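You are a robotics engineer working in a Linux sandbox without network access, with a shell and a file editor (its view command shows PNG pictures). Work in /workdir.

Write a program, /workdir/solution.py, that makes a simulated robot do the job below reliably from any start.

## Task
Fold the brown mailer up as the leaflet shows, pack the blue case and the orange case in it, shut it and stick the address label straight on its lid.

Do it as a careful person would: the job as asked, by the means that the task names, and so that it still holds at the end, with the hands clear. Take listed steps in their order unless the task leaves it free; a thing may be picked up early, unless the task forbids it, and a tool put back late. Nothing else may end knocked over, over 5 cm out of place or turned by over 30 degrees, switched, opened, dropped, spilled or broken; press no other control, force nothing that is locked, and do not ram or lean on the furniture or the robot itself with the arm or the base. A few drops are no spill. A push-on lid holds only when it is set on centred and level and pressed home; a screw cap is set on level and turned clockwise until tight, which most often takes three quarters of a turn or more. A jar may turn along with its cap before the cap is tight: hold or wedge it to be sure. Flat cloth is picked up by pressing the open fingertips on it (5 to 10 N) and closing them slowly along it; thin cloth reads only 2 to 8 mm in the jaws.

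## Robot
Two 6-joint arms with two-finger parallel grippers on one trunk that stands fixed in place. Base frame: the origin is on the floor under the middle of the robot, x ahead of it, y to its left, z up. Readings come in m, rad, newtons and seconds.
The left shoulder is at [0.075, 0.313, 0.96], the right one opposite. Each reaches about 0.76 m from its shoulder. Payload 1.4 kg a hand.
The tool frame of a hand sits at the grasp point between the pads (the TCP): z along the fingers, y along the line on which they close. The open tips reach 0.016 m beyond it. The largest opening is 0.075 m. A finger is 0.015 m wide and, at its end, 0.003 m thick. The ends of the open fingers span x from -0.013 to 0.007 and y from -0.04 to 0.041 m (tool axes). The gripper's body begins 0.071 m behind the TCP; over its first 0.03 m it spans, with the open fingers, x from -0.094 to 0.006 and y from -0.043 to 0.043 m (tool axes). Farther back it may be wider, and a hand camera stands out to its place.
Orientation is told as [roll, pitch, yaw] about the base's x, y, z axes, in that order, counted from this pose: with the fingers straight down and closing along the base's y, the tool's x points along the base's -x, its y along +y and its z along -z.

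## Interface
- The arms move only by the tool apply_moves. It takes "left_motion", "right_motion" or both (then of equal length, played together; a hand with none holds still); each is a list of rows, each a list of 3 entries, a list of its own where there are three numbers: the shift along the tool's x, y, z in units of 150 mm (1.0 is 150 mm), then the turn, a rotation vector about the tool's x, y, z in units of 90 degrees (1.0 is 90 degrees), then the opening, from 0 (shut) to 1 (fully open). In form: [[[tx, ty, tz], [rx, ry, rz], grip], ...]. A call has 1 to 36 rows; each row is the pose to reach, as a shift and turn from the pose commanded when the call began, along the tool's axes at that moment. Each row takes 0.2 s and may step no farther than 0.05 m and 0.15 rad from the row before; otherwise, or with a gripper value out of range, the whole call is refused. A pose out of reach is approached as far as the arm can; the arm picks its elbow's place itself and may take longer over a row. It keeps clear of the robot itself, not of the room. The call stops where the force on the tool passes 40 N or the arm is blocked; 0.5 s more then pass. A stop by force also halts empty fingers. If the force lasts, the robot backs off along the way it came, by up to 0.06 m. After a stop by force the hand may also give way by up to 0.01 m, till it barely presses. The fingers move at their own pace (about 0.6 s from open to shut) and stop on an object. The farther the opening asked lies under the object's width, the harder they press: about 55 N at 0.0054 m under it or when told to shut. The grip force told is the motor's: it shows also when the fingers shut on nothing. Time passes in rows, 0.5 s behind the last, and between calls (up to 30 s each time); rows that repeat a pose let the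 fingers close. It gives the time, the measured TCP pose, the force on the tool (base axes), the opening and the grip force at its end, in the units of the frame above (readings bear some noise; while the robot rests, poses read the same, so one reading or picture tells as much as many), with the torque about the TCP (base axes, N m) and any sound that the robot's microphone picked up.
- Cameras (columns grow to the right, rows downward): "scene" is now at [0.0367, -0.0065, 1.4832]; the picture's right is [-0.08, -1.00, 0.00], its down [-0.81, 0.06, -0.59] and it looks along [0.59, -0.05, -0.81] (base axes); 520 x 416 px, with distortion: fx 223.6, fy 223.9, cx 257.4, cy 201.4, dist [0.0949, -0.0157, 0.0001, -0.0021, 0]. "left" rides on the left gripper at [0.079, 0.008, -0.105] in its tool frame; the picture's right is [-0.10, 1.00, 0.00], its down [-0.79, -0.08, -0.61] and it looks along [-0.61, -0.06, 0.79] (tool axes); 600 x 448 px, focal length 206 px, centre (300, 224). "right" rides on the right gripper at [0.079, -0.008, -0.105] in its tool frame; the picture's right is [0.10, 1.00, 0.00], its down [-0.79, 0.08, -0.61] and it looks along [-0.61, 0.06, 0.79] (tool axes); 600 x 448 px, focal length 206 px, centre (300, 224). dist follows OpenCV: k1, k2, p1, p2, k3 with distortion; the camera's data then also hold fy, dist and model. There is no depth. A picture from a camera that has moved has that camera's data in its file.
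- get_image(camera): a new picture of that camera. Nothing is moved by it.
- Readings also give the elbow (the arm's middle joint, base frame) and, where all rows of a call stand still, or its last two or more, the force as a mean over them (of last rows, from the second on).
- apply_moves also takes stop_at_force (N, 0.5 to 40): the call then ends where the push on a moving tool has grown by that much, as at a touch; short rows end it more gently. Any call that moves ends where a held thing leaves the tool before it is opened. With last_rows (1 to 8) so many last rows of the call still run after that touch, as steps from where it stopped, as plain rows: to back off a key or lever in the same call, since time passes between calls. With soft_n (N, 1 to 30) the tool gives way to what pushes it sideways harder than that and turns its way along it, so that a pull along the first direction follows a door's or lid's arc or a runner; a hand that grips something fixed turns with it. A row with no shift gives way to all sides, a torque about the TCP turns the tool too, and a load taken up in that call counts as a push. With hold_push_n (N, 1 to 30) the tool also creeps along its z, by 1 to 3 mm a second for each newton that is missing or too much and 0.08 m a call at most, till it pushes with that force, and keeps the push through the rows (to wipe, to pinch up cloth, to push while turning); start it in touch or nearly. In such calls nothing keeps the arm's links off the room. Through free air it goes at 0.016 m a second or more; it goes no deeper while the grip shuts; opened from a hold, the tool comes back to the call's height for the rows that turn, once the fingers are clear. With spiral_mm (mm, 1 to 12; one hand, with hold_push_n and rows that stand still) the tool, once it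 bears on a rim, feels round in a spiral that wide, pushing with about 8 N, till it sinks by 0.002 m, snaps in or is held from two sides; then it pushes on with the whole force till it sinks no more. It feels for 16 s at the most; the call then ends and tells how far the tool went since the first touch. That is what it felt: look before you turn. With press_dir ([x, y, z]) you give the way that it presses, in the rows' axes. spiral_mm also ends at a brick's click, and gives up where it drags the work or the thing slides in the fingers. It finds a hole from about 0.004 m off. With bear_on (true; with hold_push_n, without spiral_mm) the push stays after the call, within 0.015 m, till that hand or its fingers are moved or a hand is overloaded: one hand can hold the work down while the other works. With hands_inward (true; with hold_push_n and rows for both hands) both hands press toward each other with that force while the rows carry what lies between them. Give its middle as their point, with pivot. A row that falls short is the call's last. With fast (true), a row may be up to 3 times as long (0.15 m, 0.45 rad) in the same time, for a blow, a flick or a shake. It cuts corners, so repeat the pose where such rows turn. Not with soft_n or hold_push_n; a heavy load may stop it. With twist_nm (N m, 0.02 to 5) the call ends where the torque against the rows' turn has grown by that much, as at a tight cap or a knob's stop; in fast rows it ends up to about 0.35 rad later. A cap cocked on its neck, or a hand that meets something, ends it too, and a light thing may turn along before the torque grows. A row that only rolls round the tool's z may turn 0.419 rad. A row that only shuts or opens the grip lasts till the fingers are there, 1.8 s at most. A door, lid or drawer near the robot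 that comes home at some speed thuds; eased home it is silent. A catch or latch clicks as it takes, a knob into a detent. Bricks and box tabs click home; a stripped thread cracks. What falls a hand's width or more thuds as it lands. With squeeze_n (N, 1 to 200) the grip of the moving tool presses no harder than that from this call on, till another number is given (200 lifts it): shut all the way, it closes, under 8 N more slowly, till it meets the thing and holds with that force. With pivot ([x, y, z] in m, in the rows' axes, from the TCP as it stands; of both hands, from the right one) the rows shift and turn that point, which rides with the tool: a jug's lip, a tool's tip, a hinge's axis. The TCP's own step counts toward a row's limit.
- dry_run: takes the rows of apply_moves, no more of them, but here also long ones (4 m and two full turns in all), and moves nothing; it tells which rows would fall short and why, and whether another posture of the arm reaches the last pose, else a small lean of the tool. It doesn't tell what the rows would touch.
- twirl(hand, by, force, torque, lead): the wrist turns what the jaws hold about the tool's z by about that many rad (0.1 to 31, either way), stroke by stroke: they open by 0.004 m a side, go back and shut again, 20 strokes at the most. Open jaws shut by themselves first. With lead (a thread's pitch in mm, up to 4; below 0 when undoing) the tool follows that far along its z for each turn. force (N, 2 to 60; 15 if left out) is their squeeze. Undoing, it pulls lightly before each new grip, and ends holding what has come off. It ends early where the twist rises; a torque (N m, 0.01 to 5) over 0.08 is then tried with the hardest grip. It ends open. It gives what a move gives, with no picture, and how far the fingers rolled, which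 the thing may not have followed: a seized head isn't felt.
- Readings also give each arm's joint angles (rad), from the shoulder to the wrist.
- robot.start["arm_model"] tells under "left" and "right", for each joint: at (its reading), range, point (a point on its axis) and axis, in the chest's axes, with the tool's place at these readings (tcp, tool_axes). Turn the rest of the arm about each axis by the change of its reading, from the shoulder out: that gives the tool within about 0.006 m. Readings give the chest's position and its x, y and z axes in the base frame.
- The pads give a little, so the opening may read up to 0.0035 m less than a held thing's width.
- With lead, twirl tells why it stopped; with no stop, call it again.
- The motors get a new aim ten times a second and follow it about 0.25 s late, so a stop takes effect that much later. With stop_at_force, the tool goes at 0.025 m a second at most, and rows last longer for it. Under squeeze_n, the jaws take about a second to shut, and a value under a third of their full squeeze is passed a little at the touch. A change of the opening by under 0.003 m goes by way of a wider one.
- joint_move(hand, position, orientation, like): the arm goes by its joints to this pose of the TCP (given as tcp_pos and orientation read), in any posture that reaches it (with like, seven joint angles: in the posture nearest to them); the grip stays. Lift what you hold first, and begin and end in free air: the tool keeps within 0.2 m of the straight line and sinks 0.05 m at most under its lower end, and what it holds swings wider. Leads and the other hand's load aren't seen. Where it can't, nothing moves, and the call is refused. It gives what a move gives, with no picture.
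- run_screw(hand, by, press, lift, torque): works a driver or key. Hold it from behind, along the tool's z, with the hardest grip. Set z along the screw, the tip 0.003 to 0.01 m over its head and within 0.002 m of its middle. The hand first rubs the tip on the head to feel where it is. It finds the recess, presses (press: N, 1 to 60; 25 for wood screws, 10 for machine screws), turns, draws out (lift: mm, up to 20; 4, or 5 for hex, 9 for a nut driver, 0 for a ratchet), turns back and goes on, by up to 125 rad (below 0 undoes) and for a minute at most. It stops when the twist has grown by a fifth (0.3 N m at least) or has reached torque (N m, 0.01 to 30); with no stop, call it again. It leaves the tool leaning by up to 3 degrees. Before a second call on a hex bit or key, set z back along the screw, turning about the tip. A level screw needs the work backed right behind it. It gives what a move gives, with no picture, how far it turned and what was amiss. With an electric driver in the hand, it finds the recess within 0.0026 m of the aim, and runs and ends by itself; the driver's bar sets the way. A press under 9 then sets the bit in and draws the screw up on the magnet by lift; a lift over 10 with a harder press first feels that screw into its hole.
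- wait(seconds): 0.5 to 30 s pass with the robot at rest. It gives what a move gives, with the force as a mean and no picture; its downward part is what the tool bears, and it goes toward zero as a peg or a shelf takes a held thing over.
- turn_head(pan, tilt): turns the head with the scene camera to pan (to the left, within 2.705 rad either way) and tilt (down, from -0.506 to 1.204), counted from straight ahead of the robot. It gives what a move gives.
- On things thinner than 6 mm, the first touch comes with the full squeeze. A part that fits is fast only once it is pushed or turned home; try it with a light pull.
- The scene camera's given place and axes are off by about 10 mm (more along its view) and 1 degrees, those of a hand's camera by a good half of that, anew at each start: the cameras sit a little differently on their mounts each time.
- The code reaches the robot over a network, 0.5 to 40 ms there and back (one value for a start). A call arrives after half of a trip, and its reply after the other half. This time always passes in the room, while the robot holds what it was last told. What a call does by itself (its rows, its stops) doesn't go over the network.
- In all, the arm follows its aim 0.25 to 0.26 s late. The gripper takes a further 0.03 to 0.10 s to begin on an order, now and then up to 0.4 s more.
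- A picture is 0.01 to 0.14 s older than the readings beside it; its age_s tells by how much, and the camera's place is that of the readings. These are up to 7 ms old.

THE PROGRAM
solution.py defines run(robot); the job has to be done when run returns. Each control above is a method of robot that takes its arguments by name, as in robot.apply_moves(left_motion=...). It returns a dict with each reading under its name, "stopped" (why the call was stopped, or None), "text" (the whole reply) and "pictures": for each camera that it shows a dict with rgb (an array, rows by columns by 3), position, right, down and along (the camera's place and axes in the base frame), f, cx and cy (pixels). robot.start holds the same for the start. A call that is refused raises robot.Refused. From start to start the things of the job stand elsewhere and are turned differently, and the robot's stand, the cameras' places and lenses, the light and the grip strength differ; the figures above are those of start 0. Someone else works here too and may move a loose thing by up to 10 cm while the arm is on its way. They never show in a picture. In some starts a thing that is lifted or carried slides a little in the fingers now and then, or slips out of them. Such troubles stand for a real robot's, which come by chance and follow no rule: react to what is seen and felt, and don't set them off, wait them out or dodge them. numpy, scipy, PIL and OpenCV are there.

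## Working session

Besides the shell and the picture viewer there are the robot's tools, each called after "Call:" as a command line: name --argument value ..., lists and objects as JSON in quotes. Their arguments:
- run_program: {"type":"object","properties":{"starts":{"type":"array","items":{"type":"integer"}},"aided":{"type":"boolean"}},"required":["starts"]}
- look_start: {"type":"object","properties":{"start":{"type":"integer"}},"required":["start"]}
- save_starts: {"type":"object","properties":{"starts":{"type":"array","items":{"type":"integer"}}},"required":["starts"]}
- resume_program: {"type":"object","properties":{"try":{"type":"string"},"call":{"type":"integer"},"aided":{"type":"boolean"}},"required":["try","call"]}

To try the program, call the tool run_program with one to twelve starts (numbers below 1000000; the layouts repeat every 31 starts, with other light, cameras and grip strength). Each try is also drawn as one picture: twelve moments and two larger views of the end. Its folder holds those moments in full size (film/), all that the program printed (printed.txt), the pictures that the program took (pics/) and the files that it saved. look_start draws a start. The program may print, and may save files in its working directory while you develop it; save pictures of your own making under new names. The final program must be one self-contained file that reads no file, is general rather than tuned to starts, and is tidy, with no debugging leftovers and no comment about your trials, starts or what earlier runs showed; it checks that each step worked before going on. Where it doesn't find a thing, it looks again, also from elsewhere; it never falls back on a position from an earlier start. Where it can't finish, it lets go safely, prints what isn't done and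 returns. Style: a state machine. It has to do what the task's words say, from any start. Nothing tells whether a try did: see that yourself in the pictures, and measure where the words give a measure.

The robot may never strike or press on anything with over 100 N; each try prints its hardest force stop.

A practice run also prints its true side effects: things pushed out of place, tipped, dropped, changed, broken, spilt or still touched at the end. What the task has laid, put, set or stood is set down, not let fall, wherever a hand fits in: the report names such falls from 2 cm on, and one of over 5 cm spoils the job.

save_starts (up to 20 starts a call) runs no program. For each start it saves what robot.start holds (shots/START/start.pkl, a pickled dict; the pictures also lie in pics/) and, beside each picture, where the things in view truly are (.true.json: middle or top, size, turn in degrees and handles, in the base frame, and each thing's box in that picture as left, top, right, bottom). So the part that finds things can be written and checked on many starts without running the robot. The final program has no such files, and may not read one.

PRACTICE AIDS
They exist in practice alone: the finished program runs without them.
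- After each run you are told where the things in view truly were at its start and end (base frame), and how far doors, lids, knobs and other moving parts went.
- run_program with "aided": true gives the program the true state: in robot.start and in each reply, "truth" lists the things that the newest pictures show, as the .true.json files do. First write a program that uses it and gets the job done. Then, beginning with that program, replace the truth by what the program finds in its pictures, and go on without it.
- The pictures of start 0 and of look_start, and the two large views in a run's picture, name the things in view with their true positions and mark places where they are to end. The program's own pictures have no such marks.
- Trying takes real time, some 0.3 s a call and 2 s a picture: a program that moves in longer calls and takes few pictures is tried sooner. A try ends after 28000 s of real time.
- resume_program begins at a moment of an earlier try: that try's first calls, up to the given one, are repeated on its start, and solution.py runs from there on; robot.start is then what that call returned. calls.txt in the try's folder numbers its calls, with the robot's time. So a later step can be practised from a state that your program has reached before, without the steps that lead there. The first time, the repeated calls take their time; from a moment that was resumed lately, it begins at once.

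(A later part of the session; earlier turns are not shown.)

```bash
cd /workdir; cat src/a_geom.py src/b_rig.py src/c_model.py
```

```text
import re
from functools import cached_property

import cv2
import numpy as np
from scipy.ndimage import gaussian_filter1d
from scipy.optimize import least_squares
from scipy.sparse.csgraph import dijkstra
from scipy.spatial.transform import Rotation

# ---------------------------------------------------------------- geometry

TABLE = 0.74
HANDS = ("left", "right")
SIDE = {"left": 1, "right": -1}
OTHER = {"left": "right", "right": "left"}
DOWN = np.diag([-1.0, 1.0, -1.0])
EX, EY, EZ = np.eye(3)
DEG = np.pi / 180


def rot_x(a):
    c, s = np.cos(a), np.sin(a)
    return np.array([[1, 0, 0], [0, c, -s], [0, s, c]])


def rot_y(a):
    c, s = np.cos(a), np.sin(a)
    return np.array([[c, 0, s], [0, 1, 0], [-s, 0, c]])


def rot_z(a):
    c, s = np.cos(a), np.sin(a)
    return np.array([[c, -s, 0], [s, c, 0], [0, 0, 1]])


def rot(vector):
    return cv2.Rodrigues(np.asarray(vector, float))[0]


def rotvec(R):
    return Rotation.from_matrix(R).as_rotvec()


def unit(v):
    v = np.asarray(v, float)
    return v / np.linalg.norm(v)


def wrap(a, period=2 * np.pi):
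    return (a + period / 2) % period - period / 2


def aim(fingers, camera_side):
    """Tool axes with the fingers along one direction and the camera toward another."""
    z = unit(fingers)
    y = unit(np.cross(z, camera_side))
    return np.array([np.cross(y, z), y, z]).T


# ---------------------------------------------------------------- arm kinematics

Q_LOW = np.array([-2.583, -1.536, 0.44, -1.536, 0.035, -2.059])
Q_HIGH = np.array([3.019, 2.059, 3.054, 1.536, 3.107, 2.059])
UPPER, FORE, FORE_BEND = 0.264, np.hypot(0.245, 0.06), np.arctan2(0.06, 0.245)
REACH = 0.5134
WRIST = np.array([0.044, 0, 0.1663])
SAG = np.outer([0, 0.002, 0.0017, 0.006, 0.007, 0.008], [10, 8, 4, 4, 8]) * (np.arange(6)[:, None] < [2, 3, 3, 4, 6])


def shoulder(hand):
    return np.array([0.06, 0.3 * SIDE[hand], 0.96])


def solve_joints(hand, p, R):
    """Joint angles that give a tool pose, or come nearest to it; and how much of the arm's reach is left there."""
    s = SIDE[hand]
    w = p - R @ WRIST - shoulder(hand)
    pan = np.arctan2(w[1], w[0])
    M = rot_z(-pan) @ R @ DOWN
    pitch, lean, roll = np.arctan2(M[0, 2], M[2, 2]), -np.arcsin(M[1, 2]), np.arctan2(M[1, 0], M[1, 1])
    r, z = np.hypot(w[0], w[1]) - 0.02 + 0.074 * np.sin(pitch), w[2] + 0.074 * np.cos(pitch)
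    bend = np.arccos(np.clip((min(r * r + z * z, REACH ** 2) - UPPER ** 2 - FORE ** 2) / (2 * UPPER * FORE), -1, 1))
    q2 = np.arctan2(r, z) - np.arctan2(FORE * np.sin(bend), UPPER + FORE * np.cos(bend))
    q3 = bend + FORE_BEND
    return np.array([-s * pan, q2, q3, pitch - q2 - q3 + np.pi, np.pi / 2 + s * lean, s * roll]), REACH - np.hypot(r, z)


def joints_for(hand, p, R):
    return solve_joints(hand, p, R)[0]


def chain(hand, q):
    """Tool position and axes at some joint angles, with a point on each joint's axis and its direction."""
    s = SIDE[hand]
    R = rot_z(-s * q[0])
    points, axes = [shoulder(hand), shoulder(hand) + R @ [0.02, 0, 0]], [-s * EZ] + [R[:, 1]] * 3
    for angle, link in ((q[1], [0, 0, UPPER]), (q[2] - np.pi / 2, [0.245, 0, 0.06]), (q[3] - np.pi / 2, [0, 0, -0.074])):
        R = R @ rot_y(angle)
        points.append(points[-1] + R @ link)
    axes.append(s * R[:, 0])
    R = R @ rot_x(s * (q[4] - np.pi / 2)) @ rot_z(s * q[5])
    axes.append(s * R[:, 2])
    return points[-1] + R @ DOWN @ WRIST, R @ DOWN, np.array(points + points[-1:]), np.array(axes)


def sagged(hand, q):
    """Joint angles as the arm's own weight bends them."""
    p, R, points, axes = chain(hand, q)
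    masses = np.array([(points[1] + points[2]) / 2, (points[2] + points[3]) / 2, points[3], points[4], p - R @ [0.04, 0, 0.11]])
    arms = masses[None] - points[:, None]
    return q + np.sum(SAG * (axes[:, None, 1] * arms[..., 0] - axes[:, None, 0] * arms[..., 1]), 1)


# ---------------------------------------------------------------- moving the arms

OPENING = 0.075
TIP = 0.016
STIFFNESS = np.array([80.0, 80.0, 80.0, 11.0, 10.0, 10.0])
FRICTION_LAG = np.array([3.0, 7.5, 6.0, 4.5, 4.5, 4.5]) * 1e-3
USUAL_OFFSETS, USUAL_SHIFT = np.array([0, -0.03, 0.01, 0, 0, 0]), np.array([0.004, 0, -0.001])


class Trouble(Exception):
    """A step could not be done."""


class Slipped(Trouble):
    """A held thing has left the jaws."""


class Way:
    """A waypoint: true tool position and axes, the opening, and the force that the fingertips are to exert."""

    def __init__(self, p, R, grip, push=(0, 0, 0)):
        self.p, self.R, self.grip, self.push = np.array(p, float), R, grip, np.array(push, float)

    @property
    def tip(self):
        return self.p + self.R[:, 2] * TIP

    def back(self, distance, grip=None):
        """The waypoint drawn back along the fingers, with no push."""
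        return self.but(-self.R[:, 2] * distance, grip, (0, 0, 0))

    def but(self, shift=(0, 0, 0), grip=None, push=None):
        return Way(self.p + shift, self.R, self.grip if grip is None else grip, self.push if push is None else push)

    def toward(self, other, t):
        return Way(self.p + (other.p - self.p) * t, self.R @ rot(rotvec(self.R.T @ other.R) * t),
                   self.grip + (other.grip - self.grip) * t, self.push + (other.push - self.push) * t)


def at_tip(point, R, grip=0.0, finger=0, push=(0, 0, 0)):
    """The waypoint that puts the end of a finger (+1, -1; 0 for their middle) at a point."""
    return Way(point - R @ [0, finger * grip * OPENING / 2, TIP], R, grip, push)


def in_steps(last, goals, step, turn, ramp=1.0):
    """Rows (a waypoint for each hand) that lead through others with no more than a given shift, turn and change of force."""
    rows = []
    for goal in goals:
        n = max(max(np.linalg.norm(way.p - last[h].p) / step, np.linalg.norm(rotvec(last[h].R.T @ way.R)) / turn,
                    np.linalg.norm(way.push - last[h].push) / ramp) for h, way in goal.items())
        n = max(1, int(np.ceil(n - 1e-6)))
        rows += [{h: last[h].toward(way, k / n) for h, way in goal.items()} for k in range(1, n + 1)]
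        last = goal
    return rows


class Arm:
    """One arm: what it was last told, how its readings map to where it truly is, and the width of what it holds."""

    def __init__(self, hand, reply):
        self.hand = hand
        self.offsets, self.shift = USUAL_OFFSETS, USUAL_SHIFT
        self.mount_p, self.mount_R = np.zeros(3), np.eye(3)
        self.trend = np.zeros(6)
        self.holds = 0.0
        self.update(reply)
        self.resync(self.gap / OPENING)

    def update(self, reply):
        h = self.hand
        self.read = (np.array(reply[h + "_tcp_pos"], float),
                     Rotation.from_euler("xyz", reply[h + "_orientation"]).as_matrix() @ DOWN)
        self.force = np.array(reply[h + "_wrist_force"], float)
        self.gap = float(reply[h + "_finger_gap"])

    def resync(self, grip):
        self.told = self.read
        self.goal = Way(*self.pose, min(grip, 1.0))
        self.last_q = joints_for(self.hand, *self.read)

    @property
    def pose(self):
        p, R = chain(self.hand, sagged(self.hand, joints_for(self.hand, *self.read)) + self.offsets)[:2]
        return p + self.shift, R

    @property
    def now(self):
        return Way(*self.pose, min(self.gap / OPENING, 1.0))

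    def tip(self, finger=0):
        p, R = self.pose
        return p + R @ [0, finger * self.gap / 2, TIP]

    def stiffness(self, way):
        """The force that each metre of lag at the fingertips stands for."""
        p, R, points, axes = chain(self.hand, joints_for(self.hand, way.p, way.R))
        levers = np.cross(axes, way.tip - points)
        return np.linalg.inv(levers.T @ (levers / STIFFNESS[:, None]))

    def joint_margin(self, way):
        """How far the arm is from the end of its joints' range at a waypoint, both as it is read and in truth.
        A quarter metre of reach counts as a radian."""
        (read, read_reach), (true, true_reach) = (solve_joints(self.hand, way.p - shift, way.R) for shift in (self.shift, 0))
        q = np.array([read - self.offsets, true])
        return min(np.delete(q - Q_LOW, 2, 1).min(), (Q_HIGH - q).min(), 4 * read_reach, 4 * true_reach)

    def order(self, way):
        """The pose to command for a waypoint, allowing for the joints' offsets, softness and friction."""
        if self.joint_margin(way) < -0.06:
            raise Trouble("a pose is out of the %s arm's reach" % self.hand)
        q = joints_for(self.hand, way.p - self.shift, way.R)
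        p, R, points, axes = chain(self.hand, q)
        torque = np.sum(axes * np.cross(p + R[:, 2] * TIP - points, way.push), 1)
        q = 2 * q - sagged(self.hand, q) - self.offsets + torque / STIFFNESS
        self.trend = np.clip(self.trend + (q - self.last_q) / FRICTION_LAG, -1, 1)
        self.last_q = q
        return chain(self.hand, np.clip(q + self.trend * FRICTION_LAG, Q_LOW + 0.01, Q_HIGH - 0.01))[:2]


class Rig:
    """Both arms and the cameras."""

    def __init__(self, robot):
        self.robot = robot
        self.reply = robot.start
        self.clicks = 0
        self.arms = {h: Arm(h, robot.start) for h in HANDS}

    def __getitem__(self, hand):
        return self.arms[hand]

    def take(self, reply):
        self.reply = reply
        self.clicks += "heard: click" in reply["text"]
        for arm in self.arms.values():
            arm.update(reply)
        dev_reply(self, reply)  #DEV

    def wait(self, seconds):
        self.take(self.robot.wait(seconds=seconds))

    def move(self, paths, step=0.035, turn=0.11, ramp=2.0, rest=0, **options):
        """Lead one or both hands through waypoints, in step with each other. Tells whether they got there."""
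        paths = {h: path if isinstance(path, list) else [path] for h, path in paths.items()}
        goals = [{h: path[min(i, len(path) - 1)] for h, path in paths.items()} for i in range(max(map(len, paths.values())))]
        ways = in_steps({h: self[h].goal for h in paths}, goals, step, turn, ramp)
        rows = [{h: Way(*self[h].order(way[h]), way[h].grip) for h in paths} for way in ways + ways[-1:] * rest]
        while rows:
            rows = in_steps({h: Way(*self[h].told, self[h].goal.grip) for h in rows[0]}, rows, 0.049, 0.148)
            played = self._play(rows[:36], options)
            if not played:
                dev_moved(self, paths, False)  #DEV
                return False
            if self.reply["stopped"]:
                held = {h: Way(*arm.order(arm.goal), arm.goal.grip) for h, arm in self.arms.items() if h not in paths}
                rows, played = [held | row for row in rows], played - 1
            rows = rows[played:]
        dev_moved(self, paths, True)  #DEV
        for h in paths:
            self[h].goal = goals[-1][h]
        return True

    def _play(self, rows, options):
        """Play up to 36 rows. Tells how many of them were begun, or 0 if it is no use going on."""
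        motion = {}
        for h in rows[0]:
            p, R = self[h].told
            motion[h + "_motion"] = [[(R.T @ (row[h].p - p) / 0.15).tolist(), (rotvec(R.T @ row[h].R) / (np.pi / 2)).tolist(),
                                      float(np.clip(row[h].grip, 0, 1))] for row in rows]
        self.take(self.robot.apply_moves(**motion, **options))
        text = self.reply["text"]
        stop = re.search(r"stopped in row (\d+)", text)
        short = re.search(r"\(row (\d+): [^;]*; short by ([\d.]+) m and ([\d.]+) rad", text)
        if not self.reply["stopped"] and not short:
            for h, row in rows[-1].items():
                self[h].told = row.p, row.R
            return len(rows)
        last = int((stop or short)[1]) if stop or short else len(rows)
        for h, row in rows[last - 1].items():
            self[h].resync(row.grip)
        if not self.reply["stopped"]:
            return last if float(short[2]) < 0.02 and float(short[3]) < 0.12 else 0
        for arm in self.arms.values():
            arm.told = arm.read
        loose = re.search(r"\((\w+) hand\): the held thing left the tool", text)
        return last if loose and (self[loose[1]].gap > 0.0012 or self[loose[1]].goal.grip) else 0


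# ---------------------------------------------------------------- shapes of the mailer and the arms

CARD = 0.003
FLOOR_X, FLOOR_Y, EAR_X, WALL = 83.3, 49.4, 80.0, 55.2
LID_X, LID_Y, FLAP_Y = 72.0, 104.7, 200.2


def both_ways(half):
    return half + [(-x, y) for x, y in half[::-1] if x]


def panel_table():
    """Each panel: its parent, a point and the axis of its crease, and its outline in the flat blank (mm)."""
    panels = {
        "floor": (None, (0, FLOOR_Y), -EX, both_ways([(FLOOR_X, -FLOOR_Y), (FLOOR_X, FLOOR_Y)])),
        "front": ("floor", (0, -FLOOR_Y), -EX, both_ways([(0, -93.5), (8, -97), (12, -104), (80, -104), (80, -FLOOR_Y)])),
        "back": ("floor", (0, FLOOR_Y), EX, both_ways([(80, FLOOR_Y), (80, LID_Y)])),
        "lid": ("back", (0, LID_Y), EX, both_ways([(LID_X, LID_Y), (LID_X, FLAP_Y)])),
        "flap": ("lid", (0, FLAP_Y), EX, both_ways([(67.3, FLAP_Y), (67.3, 225), (64.5, 237), (57, 245), (45, 248)]))}
    ear = [(80, 52.7), (120, 52.7), (124.3, 57), (124.3, 87), (100, 101), (80, 102.5)]
    at_sides = {
        "front ear": ("front", EAR_X, [(x, -y) for x, y in ear[::-1]]),
        "back ear": ("back", EAR_X, ear),
        "outer": ("floor", FLOOR_X, [(FLOOR_X, -51.2), (138.5, -51.2), (138.5, 51.2), (FLOOR_X, 51.2)]),
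        "top": ("outer", 138.5, [(138.5, -47), (145, -47), (145, 47), (138.5, 47)]),
        "inner": ("top", 145, [(145, -46.7), (198.3, -44), (198.3, -9), (201, -9), (201, 9), (198.3, 9), (198.3, 44), (145, 46.7)]),
        "wing": ("lid", LID_X, [(72, 107), (80, 108), (90, 113.5), (105, 128.5), (117, 147), (117, 176.5), (72, 193)])}
    for hand in HANDS:
        s = -SIDE[hand]
        for name, (parent, crease, outline) in at_sides.items():
            parent = parent if parent in panels else hand + " " + parent
            panels[hand + " " + name] = (parent, (s * crease, 0), -s * EY, [(s * x, y) for x, y in outline[::s]])
    return {name: (parent, np.array([*point, 500 * CARD]) / 1000, axis, np.array([[x, y, 500 * CARD] for x, y in outline]) / 1000)
            for name, (parent, point, axis, outline) in panels.items()}


PANELS = panel_table()


class Thing:
    """Something on the table: its place in metres, its turns and folds in degrees. Its own points are in millimetres."""

    def __init__(self, **state):
        self.state = state
        self.middle = np.array([self["x"], self["y"], TABLE + self["z"]])
        self.R = rot_z(self["yaw"] * DEG) @ rot_y(self["roll"] * DEG) @ rot_x(self["pitch"] * DEG)

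    def __getitem__(self, name):
        return self.state.get(name, 0.0)

    def but(self, changes=None, **more):
        return type(self)(**self.state | (changes or {}) | more)

    def at(self, x, y, z):
        return self.middle + self.way(x, y, z) / 1000

    def way(self, x, y, z):
        return self.R @ np.array([x, y, z], float)

    def own(self, point):
        return (point - self.middle) @ self.R * 1000

    def placed(self, own, point, yaw):
        """The thing turned to a yaw, with one of its own points at a point of the table."""
        x, y = np.array(point[:2]) - rot_z(yaw * DEG)[:2, :2] @ own / 1000
        return self.but(x=x, y=y, yaw=yaw)

    def toward(self, other, t):
        return self.but(x=self["x"] + (other["x"] - self["x"]) * t, y=self["y"] + (other["y"] - self["y"]) * t,
                        yaw=self["yaw"] + wrap(other["yaw"] - self["yaw"], 360) * t)


class Block(Thing):
    """A box that stands on its middle point."""
    SIZE = np.zeros(3)

    def slabs(self):
        """The plates that it is made of: their axes, origin, outline in their middle plane and thickness."""
        corners = np.array([(1, -1, 1), (1, 1, 1), (-1, 1, 1), (-1, -1, 1)]) * self.SIZE / 2
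        return [(self.R, self.middle, corners, self.SIZE[2])]

    def distance(self, points):
        own = (points - self.middle) @ self.R
        out = np.c_[abs(own[:, :2]) - self.SIZE[:2] / 2, own[:, 2] - self.SIZE[2]]
        return np.linalg.norm(np.maximum(out, 0), axis=1) + np.minimum(out.max(1), 0)


class Case(Block):
    SIZE = np.array([0.044, 0.078, 0.017])


class Feeder(Block):
    SIZE = np.array([0.12, 0.118, 0.075])


class Label(Block):
    SIZE = np.array([0.05, 0.07, 0.0004])


class Mailer(Thing):
    """The blank with its folds. Its x runs to its right side, its y to the lid. "plate" lifts the floor off the back wall.
    With "propped", its height is such that its lowest corner touches the table."""

    def __init__(self, **state):
        super().__init__(**state)
        if self["propped"]:
            self.middle[2] += TABLE + CARD / 2 - min((outline @ R[2] + t[2]).min() for R, t, outline, _ in self.slabs())
            del self.frames

    @cached_property
    def frames(self):
        """For each panel the turn and shift that take it from the flat blank to its place in the room."""
        frames = {None: (self.R, self.middle)}
        for name, (parent, point, axis, _) in PANELS.items():
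            R, t = frames[parent]
            angle = self[name] + (self["plate"] if name in ("floor", "back") else 0)
            turn = rot(axis * angle * DEG)
            frames[name] = R @ turn, t + R @ (point - turn @ point)
        del frames[None]
        return frames

    def slabs(self):
        return [(R, t, PANELS[name][3], CARD) for name, (R, t) in self.frames.items()]

    def on(self, panel, x, y, z=1.5):
        """Where a point of the flat blank is now, and the axes of its panel."""
        R, t = self.frames[panel]
        return R @ [x, y, z] / 1000 + t, R


def polygon_distance(points, outline):
    """Distance of plane points from a polygon, below zero inside it."""
    a, d = outline[None, :, :2], (np.roll(outline, -1, 0) - outline)[None, :, :2]
    w = points[:, None, :2] - a
    t = np.clip(np.sum(w * d, 2) / np.sum(d * d, 2), 0, 1)
    distance = np.linalg.norm(w - t[..., None] * d, axis=2).min(1)
    crossing = ((w[..., 1] < 0) != (w[..., 1] < d[..., 1])) & (w[..., 0] < w[..., 1] * d[..., 0] / (d[..., 1] + 1e-12))
    return np.where(crossing.sum(1) % 2, -distance, distance)


def clearing(way, mailer, panel):
    """How far beside a panel the fingers pass through its plane; below zero if they pierce it."""
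    R, t = mailer.frames[panel]
    tip, back = (way.tip - t) @ R, -way.R[:, 2] @ R
    length = (CARD / 2 - tip[2]) / (back[2] + 1e-9)
    return polygon_distance((tip + back * length)[None], PANELS[panel][3])[0] if 0 < length < 0.08 else 1.0


def finger_balls():
    """Balls (x, y, z, radius) that fill one finger, with its pad in the plane y = 0."""
    balls = []
    for z, flare in ((14.5, -7), (11, -11), (6, -16), (0, -21), (-8, -28), (-18, -37), (-30, -49), (-44, -66), (-60, -90)):
        r = min(1.5 + 0.13 * (14.5 - z), 11)
        balls += [(x, r, z, r) for x in np.linspace(flare + r, 6 - r, 2 + int((6 - flare) / (2 * r + 2)))]
    return np.array(balls + [(x, 11, -78, 13) for x in np.linspace(-81, -7, 4)]) / 1000


FINGER_BALLS = finger_balls()
HAND_BALLS = np.array([(x, y, -86, 16) for x in (-78, -55, -32, -10) for y in (-28, -9, 9, 28)]
                      + [(-44, 0, z, 31) for z in (-112, -135, -160, -185)]
                      + [(x, 0, -105, 12) for x in (0, 20, 40, 60)] + [(82, 0, -115, 27)]) / 1000
CAMERA_BALL = 2 * len(FINGER_BALLS) + len(HAND_BALLS) - 1


def arm_balls(hand, way):
    """Balls that fill an arm at a waypoint."""
    finger = FINGER_BALLS + [0, way.grip * OPENING / 2, 0, 0]
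    balls = np.vstack([finger, finger * [1, -1, 1, 1], HAND_BALLS])
    balls[:, :3] = balls[:, :3] @ way.R.T + way.p
    points, axes = chain(hand, joints_for(hand, way.p, way.R))[2:]
    outward = SIDE[hand] * axes[4]
    links = [(*(points[4] + outward * d), 0.033) for d in (0.04, 0.065)] + [(*(points[3] + points[4]) / 2 + outward * 0.035, 0.036)]
    links += [(*(points[3] + (points[2] - points[3]) * t), 0.042 + 0.015 * t) for t in np.linspace(0, 1, 8)]
    return np.vstack([balls, links])


def gap_between(a, b):
    return (np.linalg.norm(a[:, None, :3] - b[None, :, :3], axis=2) - a[:, 3:] - b[:, 3]).min()
```

```bash
cd /workdir; cat src/f_cell.py src/g_poses.py
```

```text
# ---------------------------------------------------------------- the robot at its table

CASES = ("blue", "orange")
FINGER_ENDS = np.array([[0.005, -0.039, TIP], [0.005, 0.039, TIP]])
SHIFT_PER_WRIST_OFFSET = np.array([0.19, 0, -0.04])
LOOSE = {"x": 0.006, "y": 0.006, "yaw": 3}
ADRIFT = {"x": 0.008, "y": 0.008, "z": 0.012, "yaw": 2, "roll": 3, "pitch": 3}


def lean(tilt, toward):
    """The way that the fingers point when the wrist leans by some degrees toward an azimuth."""
    return rot_z(toward * DEG) @ rot_y(tilt * DEG) @ -EZ


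def leanings(tilts, step=20):
    """Tool axes of many kinds, each with how far it leans."""
    return [(tilt, aim(lean(tilt, toward), rot_z(camera * DEG)[:, 0])) for tilt in tilts
            for toward in (range(0, 360, step) if tilt else [0]) for camera in range(0, 360, step)]


def camera_of(picture):
    return np.array(picture["position"], float), np.array([picture["right"], picture["down"], picture["along"]], float).T


class Cell(Rig):
    """The robot together with what it knows of the things on its table."""

    def __init__(self, robot):
        super().__init__(robot)
        self.mailer = self.bench = self.feeder = self.label = self.scene_camera = None
        self.cases, self.warmth, self.lens = {}, {}, {}
        for hand in HANDS:
            (p, R), (at, axes) = self[hand].read, camera_of(robot.start["pictures"][hand])
            self.lens[hand] = R.T @ (at - p), R.T @ axes

    # ------------------------------------------------------------ going places

    def obstacles(self, but=()):
        things = self.cases | {"feeder": self.feeder, "bench": self.bench}
        return {name: thing for name, thing in things.items() if thing is not None and name not in but}

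    def space(self, hand, mailer=None, other=None, but=()):
        return Space(self[hand], self.obstacles(but), None if "mailer" in but else mailer or self.mailer,
                     None if "other arm" in but else other or self[OTHER[hand]].now)

    def run(self, hand, *ways, **options):
        """Lead one hand through waypoints that nothing should stop it on."""
        self.run_both({hand: list(ways)}, **options)

    def run_both(self, paths, **options):
        arrived = self.move(paths, **options)
        for hand, arm in self.arms.items():
            if arm.goal.grip:
                arm.holds = 0.0
            elif arm.gap < 0.55 * arm.holds:
                arm.holds = 0.0
                raise Slipped("what the %s hand held has slipped out" % hand)
        if not arrived:
            raise Trouble("a move was stopped: %s" % (self.reply["stopped"] or "out of reach"))

    def go(self, hand, way, margin=0.02, **space):
        """Take a hand to a waypoint through free air."""
        space, start = self.space(hand, **space), self[hand].goal
        ways = space.route(start, way, margin) or space.route(start, way, margin / 3) or space.route(start, way, -0.003)
        if not ways:
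            raise Trouble("the %s arm finds no clear way" % hand)
        self.run(hand, *ways, step=0.045, turn=0.14)

    def park(self, *hands):
        for hand in hands or HANDS:
            if not self.parked(hand):
                self.go(hand, PARK[hand])

    def parked(self, hand):
        return np.linalg.norm(self[hand].goal.p - PARK[hand].p) < 0.01

    # ------------------------------------------------------------ looking

    def camera_at(self, hand, p, R):
        """Where a hand's camera is when its tool is at a pose."""
        arm, (at, axes) = self[hand], self.lens[hand]
        return p + R @ (arm.mount_p + arm.mount_R @ at), R @ arm.mount_R @ axes

    def look(self, camera="scene"):
        reply = self.robot.get_image(camera=camera)
        picture = reply["pictures"][camera]
        if camera == "scene":
            p, R = self.scene_camera or camera_of(picture)
        else:
            p, R = self.camera_at(camera, *self[camera].pose)
        view = View(picture, p, R, self.warmth.get(camera), np.vstack([arm_balls(h, self[h].now) for h in HANDS]))
        if view.warmth is None:
            view.warmth = self.warmth[camera] = table_warmth(view)
        dev_view(self, camera, view, reply)  #DEV
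        return view

    def find_blank(self, view, free):
        """Look for the flat blank anywhere on the table."""
        rough, _ = search(view, Mailer(x=0.42), view.evidence("card"), range(0, 360, 6), (0.15, 0.7), (-0.35, 0.4), step=0.005)
        return Fit(rough, [view], free)

    def find_case(self, name, view, x=(0.15, 0.78), y=(-0.35, 0.55)):
        start = Case(x=np.mean(x), y=np.mean(y))
        rough, filled = search(view, start, view.evidence(name), range(0, 180, 12), x, y, height=0.012, step=0.003)
        fit = Fit(rough, [view], {"x": 0.004, "y": 0.004, "yaw": 8}, name)
        note("case", name, "filled %.2f" % filled, fit)  #DEV
        return fit.thing if filled > 0.15 and fit.count > 12 and fit.share > 0.28 else None

    def find_label(self, view):
        """The white label on the dark feeder, from which it stands out toward the robot."""
        feeder, filled = search(view, Feeder(x=0.5, y=-0.3), view.evidence("dark"), range(0, 90, 10),
                                (self.bench.edge + 0.07, 0.78), (-0.5, 0.1), height=0.05)
        rough, bright = search(view, Label(x=feeder["x"], y=feeder["y"], z=0.075), view.evidence("bright"), range(-175, 0, 10),
                               (feeder["x"] - 0.07, feeder["x"]), (feeder["y"] - 0.06, feeder["y"] + 0.06), height=0.075, step=0.003)
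        fit = Fit(rough, [view], {"x": 0.004, "y": 0.004, "yaw": 6}, "bright")
        note("label filled %.2f %.2f" % (filled, bright), fit)  #DEV
        if filled < 0.05 or bright < 0.25 or fit.share < 0.5:
            raise Trouble("the label isn't to be seen")
        self.set_label(fit.thing)

    def set_label(self, label):
        x, y, _ = label.at(0, 48, 0)
        self.label, self.feeder = label, Feeder(x=x, y=y, yaw=label["yaw"])

    def survey(self, view):
        """Find the cases, the label with its feeder and the rest of what stands on the table."""
        for name in CASES:
            self.cases[name] = self.find_case(name, view)
        self.bench = Bench(view, [])
        self.find_label(view)
        things = [thing for thing in (self.mailer, self.feeder, self.label, *self.cases.values()) if thing]
        self.bench = Bench(view, things)

    # ------------------------------------------------------------ learning where the hands and cameras truly are

    def sighting_poses(self, hand, count):
        """Postures as different as can be from which a hand's camera sees much of the blank."""
        space, random = self.space(hand, other=PARK[OTHER[hand]]), np.random.default_rng(1)
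        rim, poses = carried(self.mailer.slabs(), *rim_of(self.mailer, 0.03)[:2]), []
        for _ in range(6000):
            tip = self.mailer.at(0, 40, 0) + random.uniform([-0.17, -0.12, 0.07], [0.12, 0.3, 0.17]) * [1, SIDE[hand], 1]
            way = at_tip(tip, aim(lean(random.uniform(0, 70), random.uniform(0, 360)), random.normal(size=3) * [1, 1, 0]), 1.0)
            at, axes = self.camera_at(hand, way.p, way.R)
            x, y, z = ((rim - at) @ axes).T
            seen = (z > 0.08) & (z < 0.4) & (abs(x) < 1.3 * z) & (y > -z) & (y < 0.25 * abs(x) - 0.1 * z)
            if seen.mean() > 0.5 and space.gap(way) > 0.04:
                poses.append(way)
                if len(poses) == 8 * count:
                    break
        if len(poses) < count:
            raise Trouble("the %s hand finds too few places to look at the blank from" % hand)
        joints = np.array([joints_for(hand, way.p, way.R) for way in poses]) * [1.5, 1, 1, 1, 1.5, 0.7]
        apart = np.linalg.norm(joints[:, None] - joints, axis=2)
        chosen, tour = [apart.sum(1).argmin()], []
        while len(chosen) < count:
            chosen.append(apart[chosen].min(0).argmax())
        while chosen:
            tour.append(min(chosen, key=lambda k: apart[tour[-1], k] if tour else 0))
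            chosen.remove(tour[-1])
        return [poses[k] for k in tour]

    def sight_blank(self, view):
        """The pose of a view's camera in the blank's own frame, or None if the blank isn't well seen."""
        m = self.mailer
        rough, _ = search(view, m, view.evidence("card"), range(-9, 10, 3), (m["x"] - 0.08, m["x"] + 0.08),
                          (m["y"] - 0.08, m["y"] + 0.08), step=0.005)
        for start in (m, rough):
            fit = Fit(start, [view], ADRIFT)
            fit = Fit(fit.thing, [view], {name: size / 2 for name, size in ADRIFT.items()})
            if fit.count > 90 and fit.share > 0.8:
                return fit.thing.own(view.p) / 1000, fit.thing.R.T @ view.R

    def calibrate(self, count=11):
        """Work out the errors of the joints and of the cameras' mounts from many pictures of the flat blank."""
        shots, tips = [], {(hand, finger): [] for hand in HANDS for finger in (0, 1)}
        first = self.sight_blank(self.look())
        for hand in HANDS:
            for way in self.sighting_poses(hand, count):
                self.go(hand, way, margin=0.035)
                view = self.look(hand)
                shots.append([hand, sagged(hand, joints_for(hand, *self[hand].read)), view, None])
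                for finger in (0, 1):
                    pixel = fingertip(view.rgb, finger)
                    if pixel is not None:
                        tips[hand, finger].append((pixel - view.centre) / view.focal)
            self.park(hand)
        last = self.sight_blank(self.look())
        if not first or not last or np.linalg.norm(first[0] - last[0]) > 0.012:
            raise Trouble("the blank didn't lie still while it was looked at")
        for _ in range(3):
            for shot in shots:
                hand, q, view, sighting = shot
                view.p, view.R = self.camera_by_joints(hand, q)
                shot[3] = sighting or self.sight_blank(view)
            self.solve_errors([(hand, q, *sighting) for hand, q, _, sighting in shots if sighting], tips)
            if all(shot[3] for shot in shots):
                break
        note("sightings", [sum(1 for shot in shots if shot[0] == h and shot[3]) for h in HANDS], [len(t) for t in tips.values()])  #DEV
        if not all(tips.values()) or any(sum(1 for shot in shots if shot[0] == h and shot[3]) < 6 for h in HANDS):
            raise Trouble("the hands' cameras saw too little")
        self.scene_camera = self.mailer.at(*last[0] * 1000), self.mailer.R @ last[1]

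    def camera_by_joints(self, hand, q):
        p, R = chain(hand, q + self[hand].offsets)[:2]
        return self.camera_at(hand, p + self[hand].shift, R)

    def solve_errors(self, sightings, tips):
        """Fit the blank's place and each arm's joint offsets, shift and camera mount to the sightings and the fingertips."""
        def adopt(values):
            for arm, v in zip(self.arms.values(), values[3:].reshape(2, 15)):
                arm.offsets, arm.shift = v[:6], v[6:9] + v[3] * SHIFT_PER_WRIST_OFFSET
                arm.mount_p, arm.mount_R = v[9:12], rot(v[12:])
            self.mailer = self.mailer.but(x=values[0], y=values[1], yaw=values[2])

        def misses(values):
            adopt(values)
            out = [(values - usual) / spread]
            for hand, q, at, axes in sightings:
                p, R = self.camera_by_joints(hand, q)
                turn = rotvec(R @ (self.mailer.R @ axes).T)
                out += [(p - self.mailer.at(*at * 1000) + np.cross(turn, -EZ * at[2])) / 0.001, turn / (0.3 * DEG)]
            for (hand, finger), seen in tips.items():
                if seen:
                    p, R = self.camera_at(hand, np.zeros(3), np.eye(3))
                    end = (FINGER_ENDS[finger] - p) @ R
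                    out.append((end[:2] / end[2] - np.median(seen, 0)) / 0.0015)
            return np.concatenate(out)

        usual = np.r_[self.mailer["x"], self.mailer["y"], self.mailer["yaw"], np.tile(np.r_[USUAL_OFFSETS, USUAL_SHIFT, np.zeros(6)], 2)]
        spread = np.r_[0.03, 0.03, 3, np.tile([0.008, 0.008, 0.012, 0.05, 0.03, 0.04] + [0.004] * 3 + [0.008] * 3 + [0.012] * 3, 2)]
        solution = least_squares(misses, usual, x_scale=spread, loss="soft_l1", f_scale=1.5, max_nfev=20)
        adopt(solution.x)
        note("solved rms %.2f" % np.sqrt(np.mean(solution.fun ** 2)), *[(np.degrees(a.offsets), a.shift * 1e3) for a in self.arms.values()])  #DEV
        for arm in self.arms.values():
            arm.goal = Way(*arm.pose, arm.goal.grip)


# ---------------------------------------------------------------- waypoints on the mailer (degrees and millimetres)

FRONT_GRASP = (42, 19, 33)
HANG = {"roll": 17, "pitch": -32}
SIDE_SWING = {"left": 25, "right": 28}
FLAP_LEAN = {"left": 32, "right": 44}
PACKING_LEAN = 25
CASE_LEANS = (25, 10, 40, -5, 55, -20, -35)


def heading(azimuth, rise, swing=0, camera=1):
    """Tool axes with one pad above the other: the wrist lies toward an azimuth, raised, then swung toward the camera's side."""
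    return rot_z(azimuth * DEG) @ aim(lean(90 - rise, 0), EY * camera) @ rot_y(-swing * DEG)


def across(hand, forward, outward):
    """Tool axes with the jaws across the front and back of the box, leaning to its front and to the hand's own side."""
    s = -SIDE[hand]
    return rot_x(forward * DEG) @ rot_y(s * outward * DEG) @ aim(-EZ, s * EX)


def astride(hand, outward, forward):
    """Tool axes with the jaws across a side wall, leaning to the hand's own side and to the front."""
    return rot_y(-SIDE[hand] * outward * DEG) @ rot_x(forward * DEG) @ aim(-EZ, -EY)


def finger_toward(R, way):
    return np.sign(R[:, 1] @ way)


def turned(way, point, vector, shift=(0, 0, 0)):
    Q = rot(vector)
    return Way(point + Q @ (way.p - point) + shift, Q @ way.R, way.grip, way.push)


def side_folds(hand, outer, rolled):
    """The folds of a side: its outer wall, and the two creases that roll the inner wall over it."""
    return {hand + " outer": outer, hand + " top": rolled / 2, hand + " inner": rolled / 2}


def side_done(hand):
    return side_folds(hand, 90, 180) | {hand + " front ear": 89, hand + " back ear": 89, "back": 83}


def end_way(m, lift, r, tilt, grip, above=0, inward=0, up=0, down=0):
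    """The left hand's lower fingertip at the end of the flat left side, which is lifted by an angle."""
    along, normal = rot_y(lift * DEG) @ -EX, rot_y(lift * DEG) @ EZ
    R = m.R @ heading(180, 90 - tilt)
    return at_tip(m.at(*[-FLOOR_X, -24, 1.5] + along * r + normal * above), R, grip, finger_toward(R, -EZ),
                  m.way(*normal * up - along * inward - EZ * down))


def hanging(m):
    """The blank as it hangs from the left hand, with its flap on the table and its front wall up in the air."""
    return m.but(HANG, propped=1)


def lifted_way(m):
    """The left hand holding the hanging blank by the end of its left side."""
    return at_tip(m.at(-184, -22, 8), m.R @ rot_x(-2 * DEG) @ heading(180, 3), push=(0, 0, 0.3))


def front_way(m, grasp, push=(0, 0)):
    """The right hand on the front wall, wherever the folds put that. The push is to the back and up."""
    x, r, swing = grasp
    point, Q = m.on("front", x, -FLOOR_Y - r)
    return at_tip(point, Q @ heading(-90, 0, swing), push=m.way(0, *push))


def spun(m, to, t):
    """The mailer part of the way to another place, turning about the middle of its back crease."""
    return m.placed((0, FLOOR_Y), m.at(0, FLOOR_Y, 0) * (1 - t) + to.at(0, FLOOR_Y, 0) * t, m["yaw"] + (to["yaw"] - m["yaw"]) * t)


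def swung_back(m, to, t):
    """The mailer, held by its front wall, part of the way from being creased to another place: it turns first."""
    place = m.placed((0, FLOOR_Y), spun(m, to, t ** 4).at(0, FLOOR_Y, 0), m["yaw"] + (to["yaw"] - m["yaw"]) * t)
    return place.but(plate=84 - 36 * t ** 0.5, front=2, z=0.01)


def side_way(m, hand, outer, rolled, tilt, r=38, y=-8, off=6, above=0, grip=0, press=0, pull=(0, 0)):
    """A fingertip on the outside of a side's inner wall, r from its crease. The pull is outward and up."""
    s = -SIDE[hand]
    point, Q = m.but(side_folds(hand, outer, rolled)).on(hand + " inner", s * (145 + r), y, -off)
    R = m.R @ astride(hand, tilt, SIDE_SWING[hand])
    return at_tip(point + EZ * above / 1000, R, grip, finger_toward(R, m.R @ rot_y(s * tilt * DEG) @ EX * -s),
                  Q[:, 2] * press + m.way(s * pull[0], 0, pull[1]))


def side_grip(m, hand, grip=0):
    """The jaws round a finished side wall."""
    return at_tip(m.at(-SIDE[hand] * 80, 0, 14), m.R @ astride(hand, 0, 25), grip)


def case_grip(case, grip, forward=PACKING_LEAN):
    """The jaws round a case, leaning along it."""
    return at_tip(case.at(0, 0, 8), case.R @ astride("left", 0, forward), grip)


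def flap_grip(m, hand, tilt, r, grip, push=(0, 0)):
    """The jaws round the tuck flap, r from its crease. The push is to the back and up."""
    return at_tip(m.on("flap", -SIDE[hand] * 25, FLAP_Y + r)[0], m.R @ across(hand, tilt, FLAP_LEAN[hand]), grip, push=m.way(0, *push))


def flap_press(m, tilt, grip, off=2, press=0, down=0):
    """The left hand's front fingertip on the outside of the tuck flap."""
    point, Q = m.on("flap", -12, FLAP_Y + 37, -off)
    R = m.R @ across("left", tilt, 35)
    return at_tip(point, R, grip, finger_toward(R, m.way(0, -1, 0)), Q[:, 2] * press - EZ * down)


def flap_span(m, tilt, r, down, forward=0):
    """The left hand's front fingertip on the tuck flap and its other one on the lid, which keeps the flap bent."""
    point, (crease, Q) = m.on("flap", -12, FLAP_Y + r, 0)[0], m.on("lid", -12, FLAP_Y, 0)
    R = m.R @ across("left", tilt, 35)
    front = finger_toward(R, m.way(0, -1, 0))
    gap = (crease - point) @ Q[:, 2] / (-front * R[:, 1] @ Q[:, 2])
    return at_tip(point, R, gap / OPENING, front, m.way(0, -forward, -down))


def lid_press(m, off=0, press=0):
    """The right hand's closed fingertips on the lid."""
    point, Q = m.on("lid", 45, LID_Y + 75, -off)
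    return at_tip(point, m.R @ across("right", 0, 40), push=Q[:, 2] * press)


def label_way(thing, hold, point, grip, rise=25, down=0):
    """The right hand as it holds the label (swing, camera's side), at a point in the label's own frame or in the box's."""
    swing, camera = hold
    return at_tip(thing.at(*point), thing.R @ heading(-90, rise, swing * camera, camera), grip, push=-EZ * down)


def side_view(m):
    """The left hand where its camera sees the box from the side."""
    return at_tip(m.at(-140, 25, 55), m.R @ heading(190, 45, 0, 1), 1.0)


def wipe_way(m, x, y, z, down=0):
    return at_tip(m.at(x, y, z), m.R @ aim(lean(30, 160), -EX), push=-EZ * down)
```

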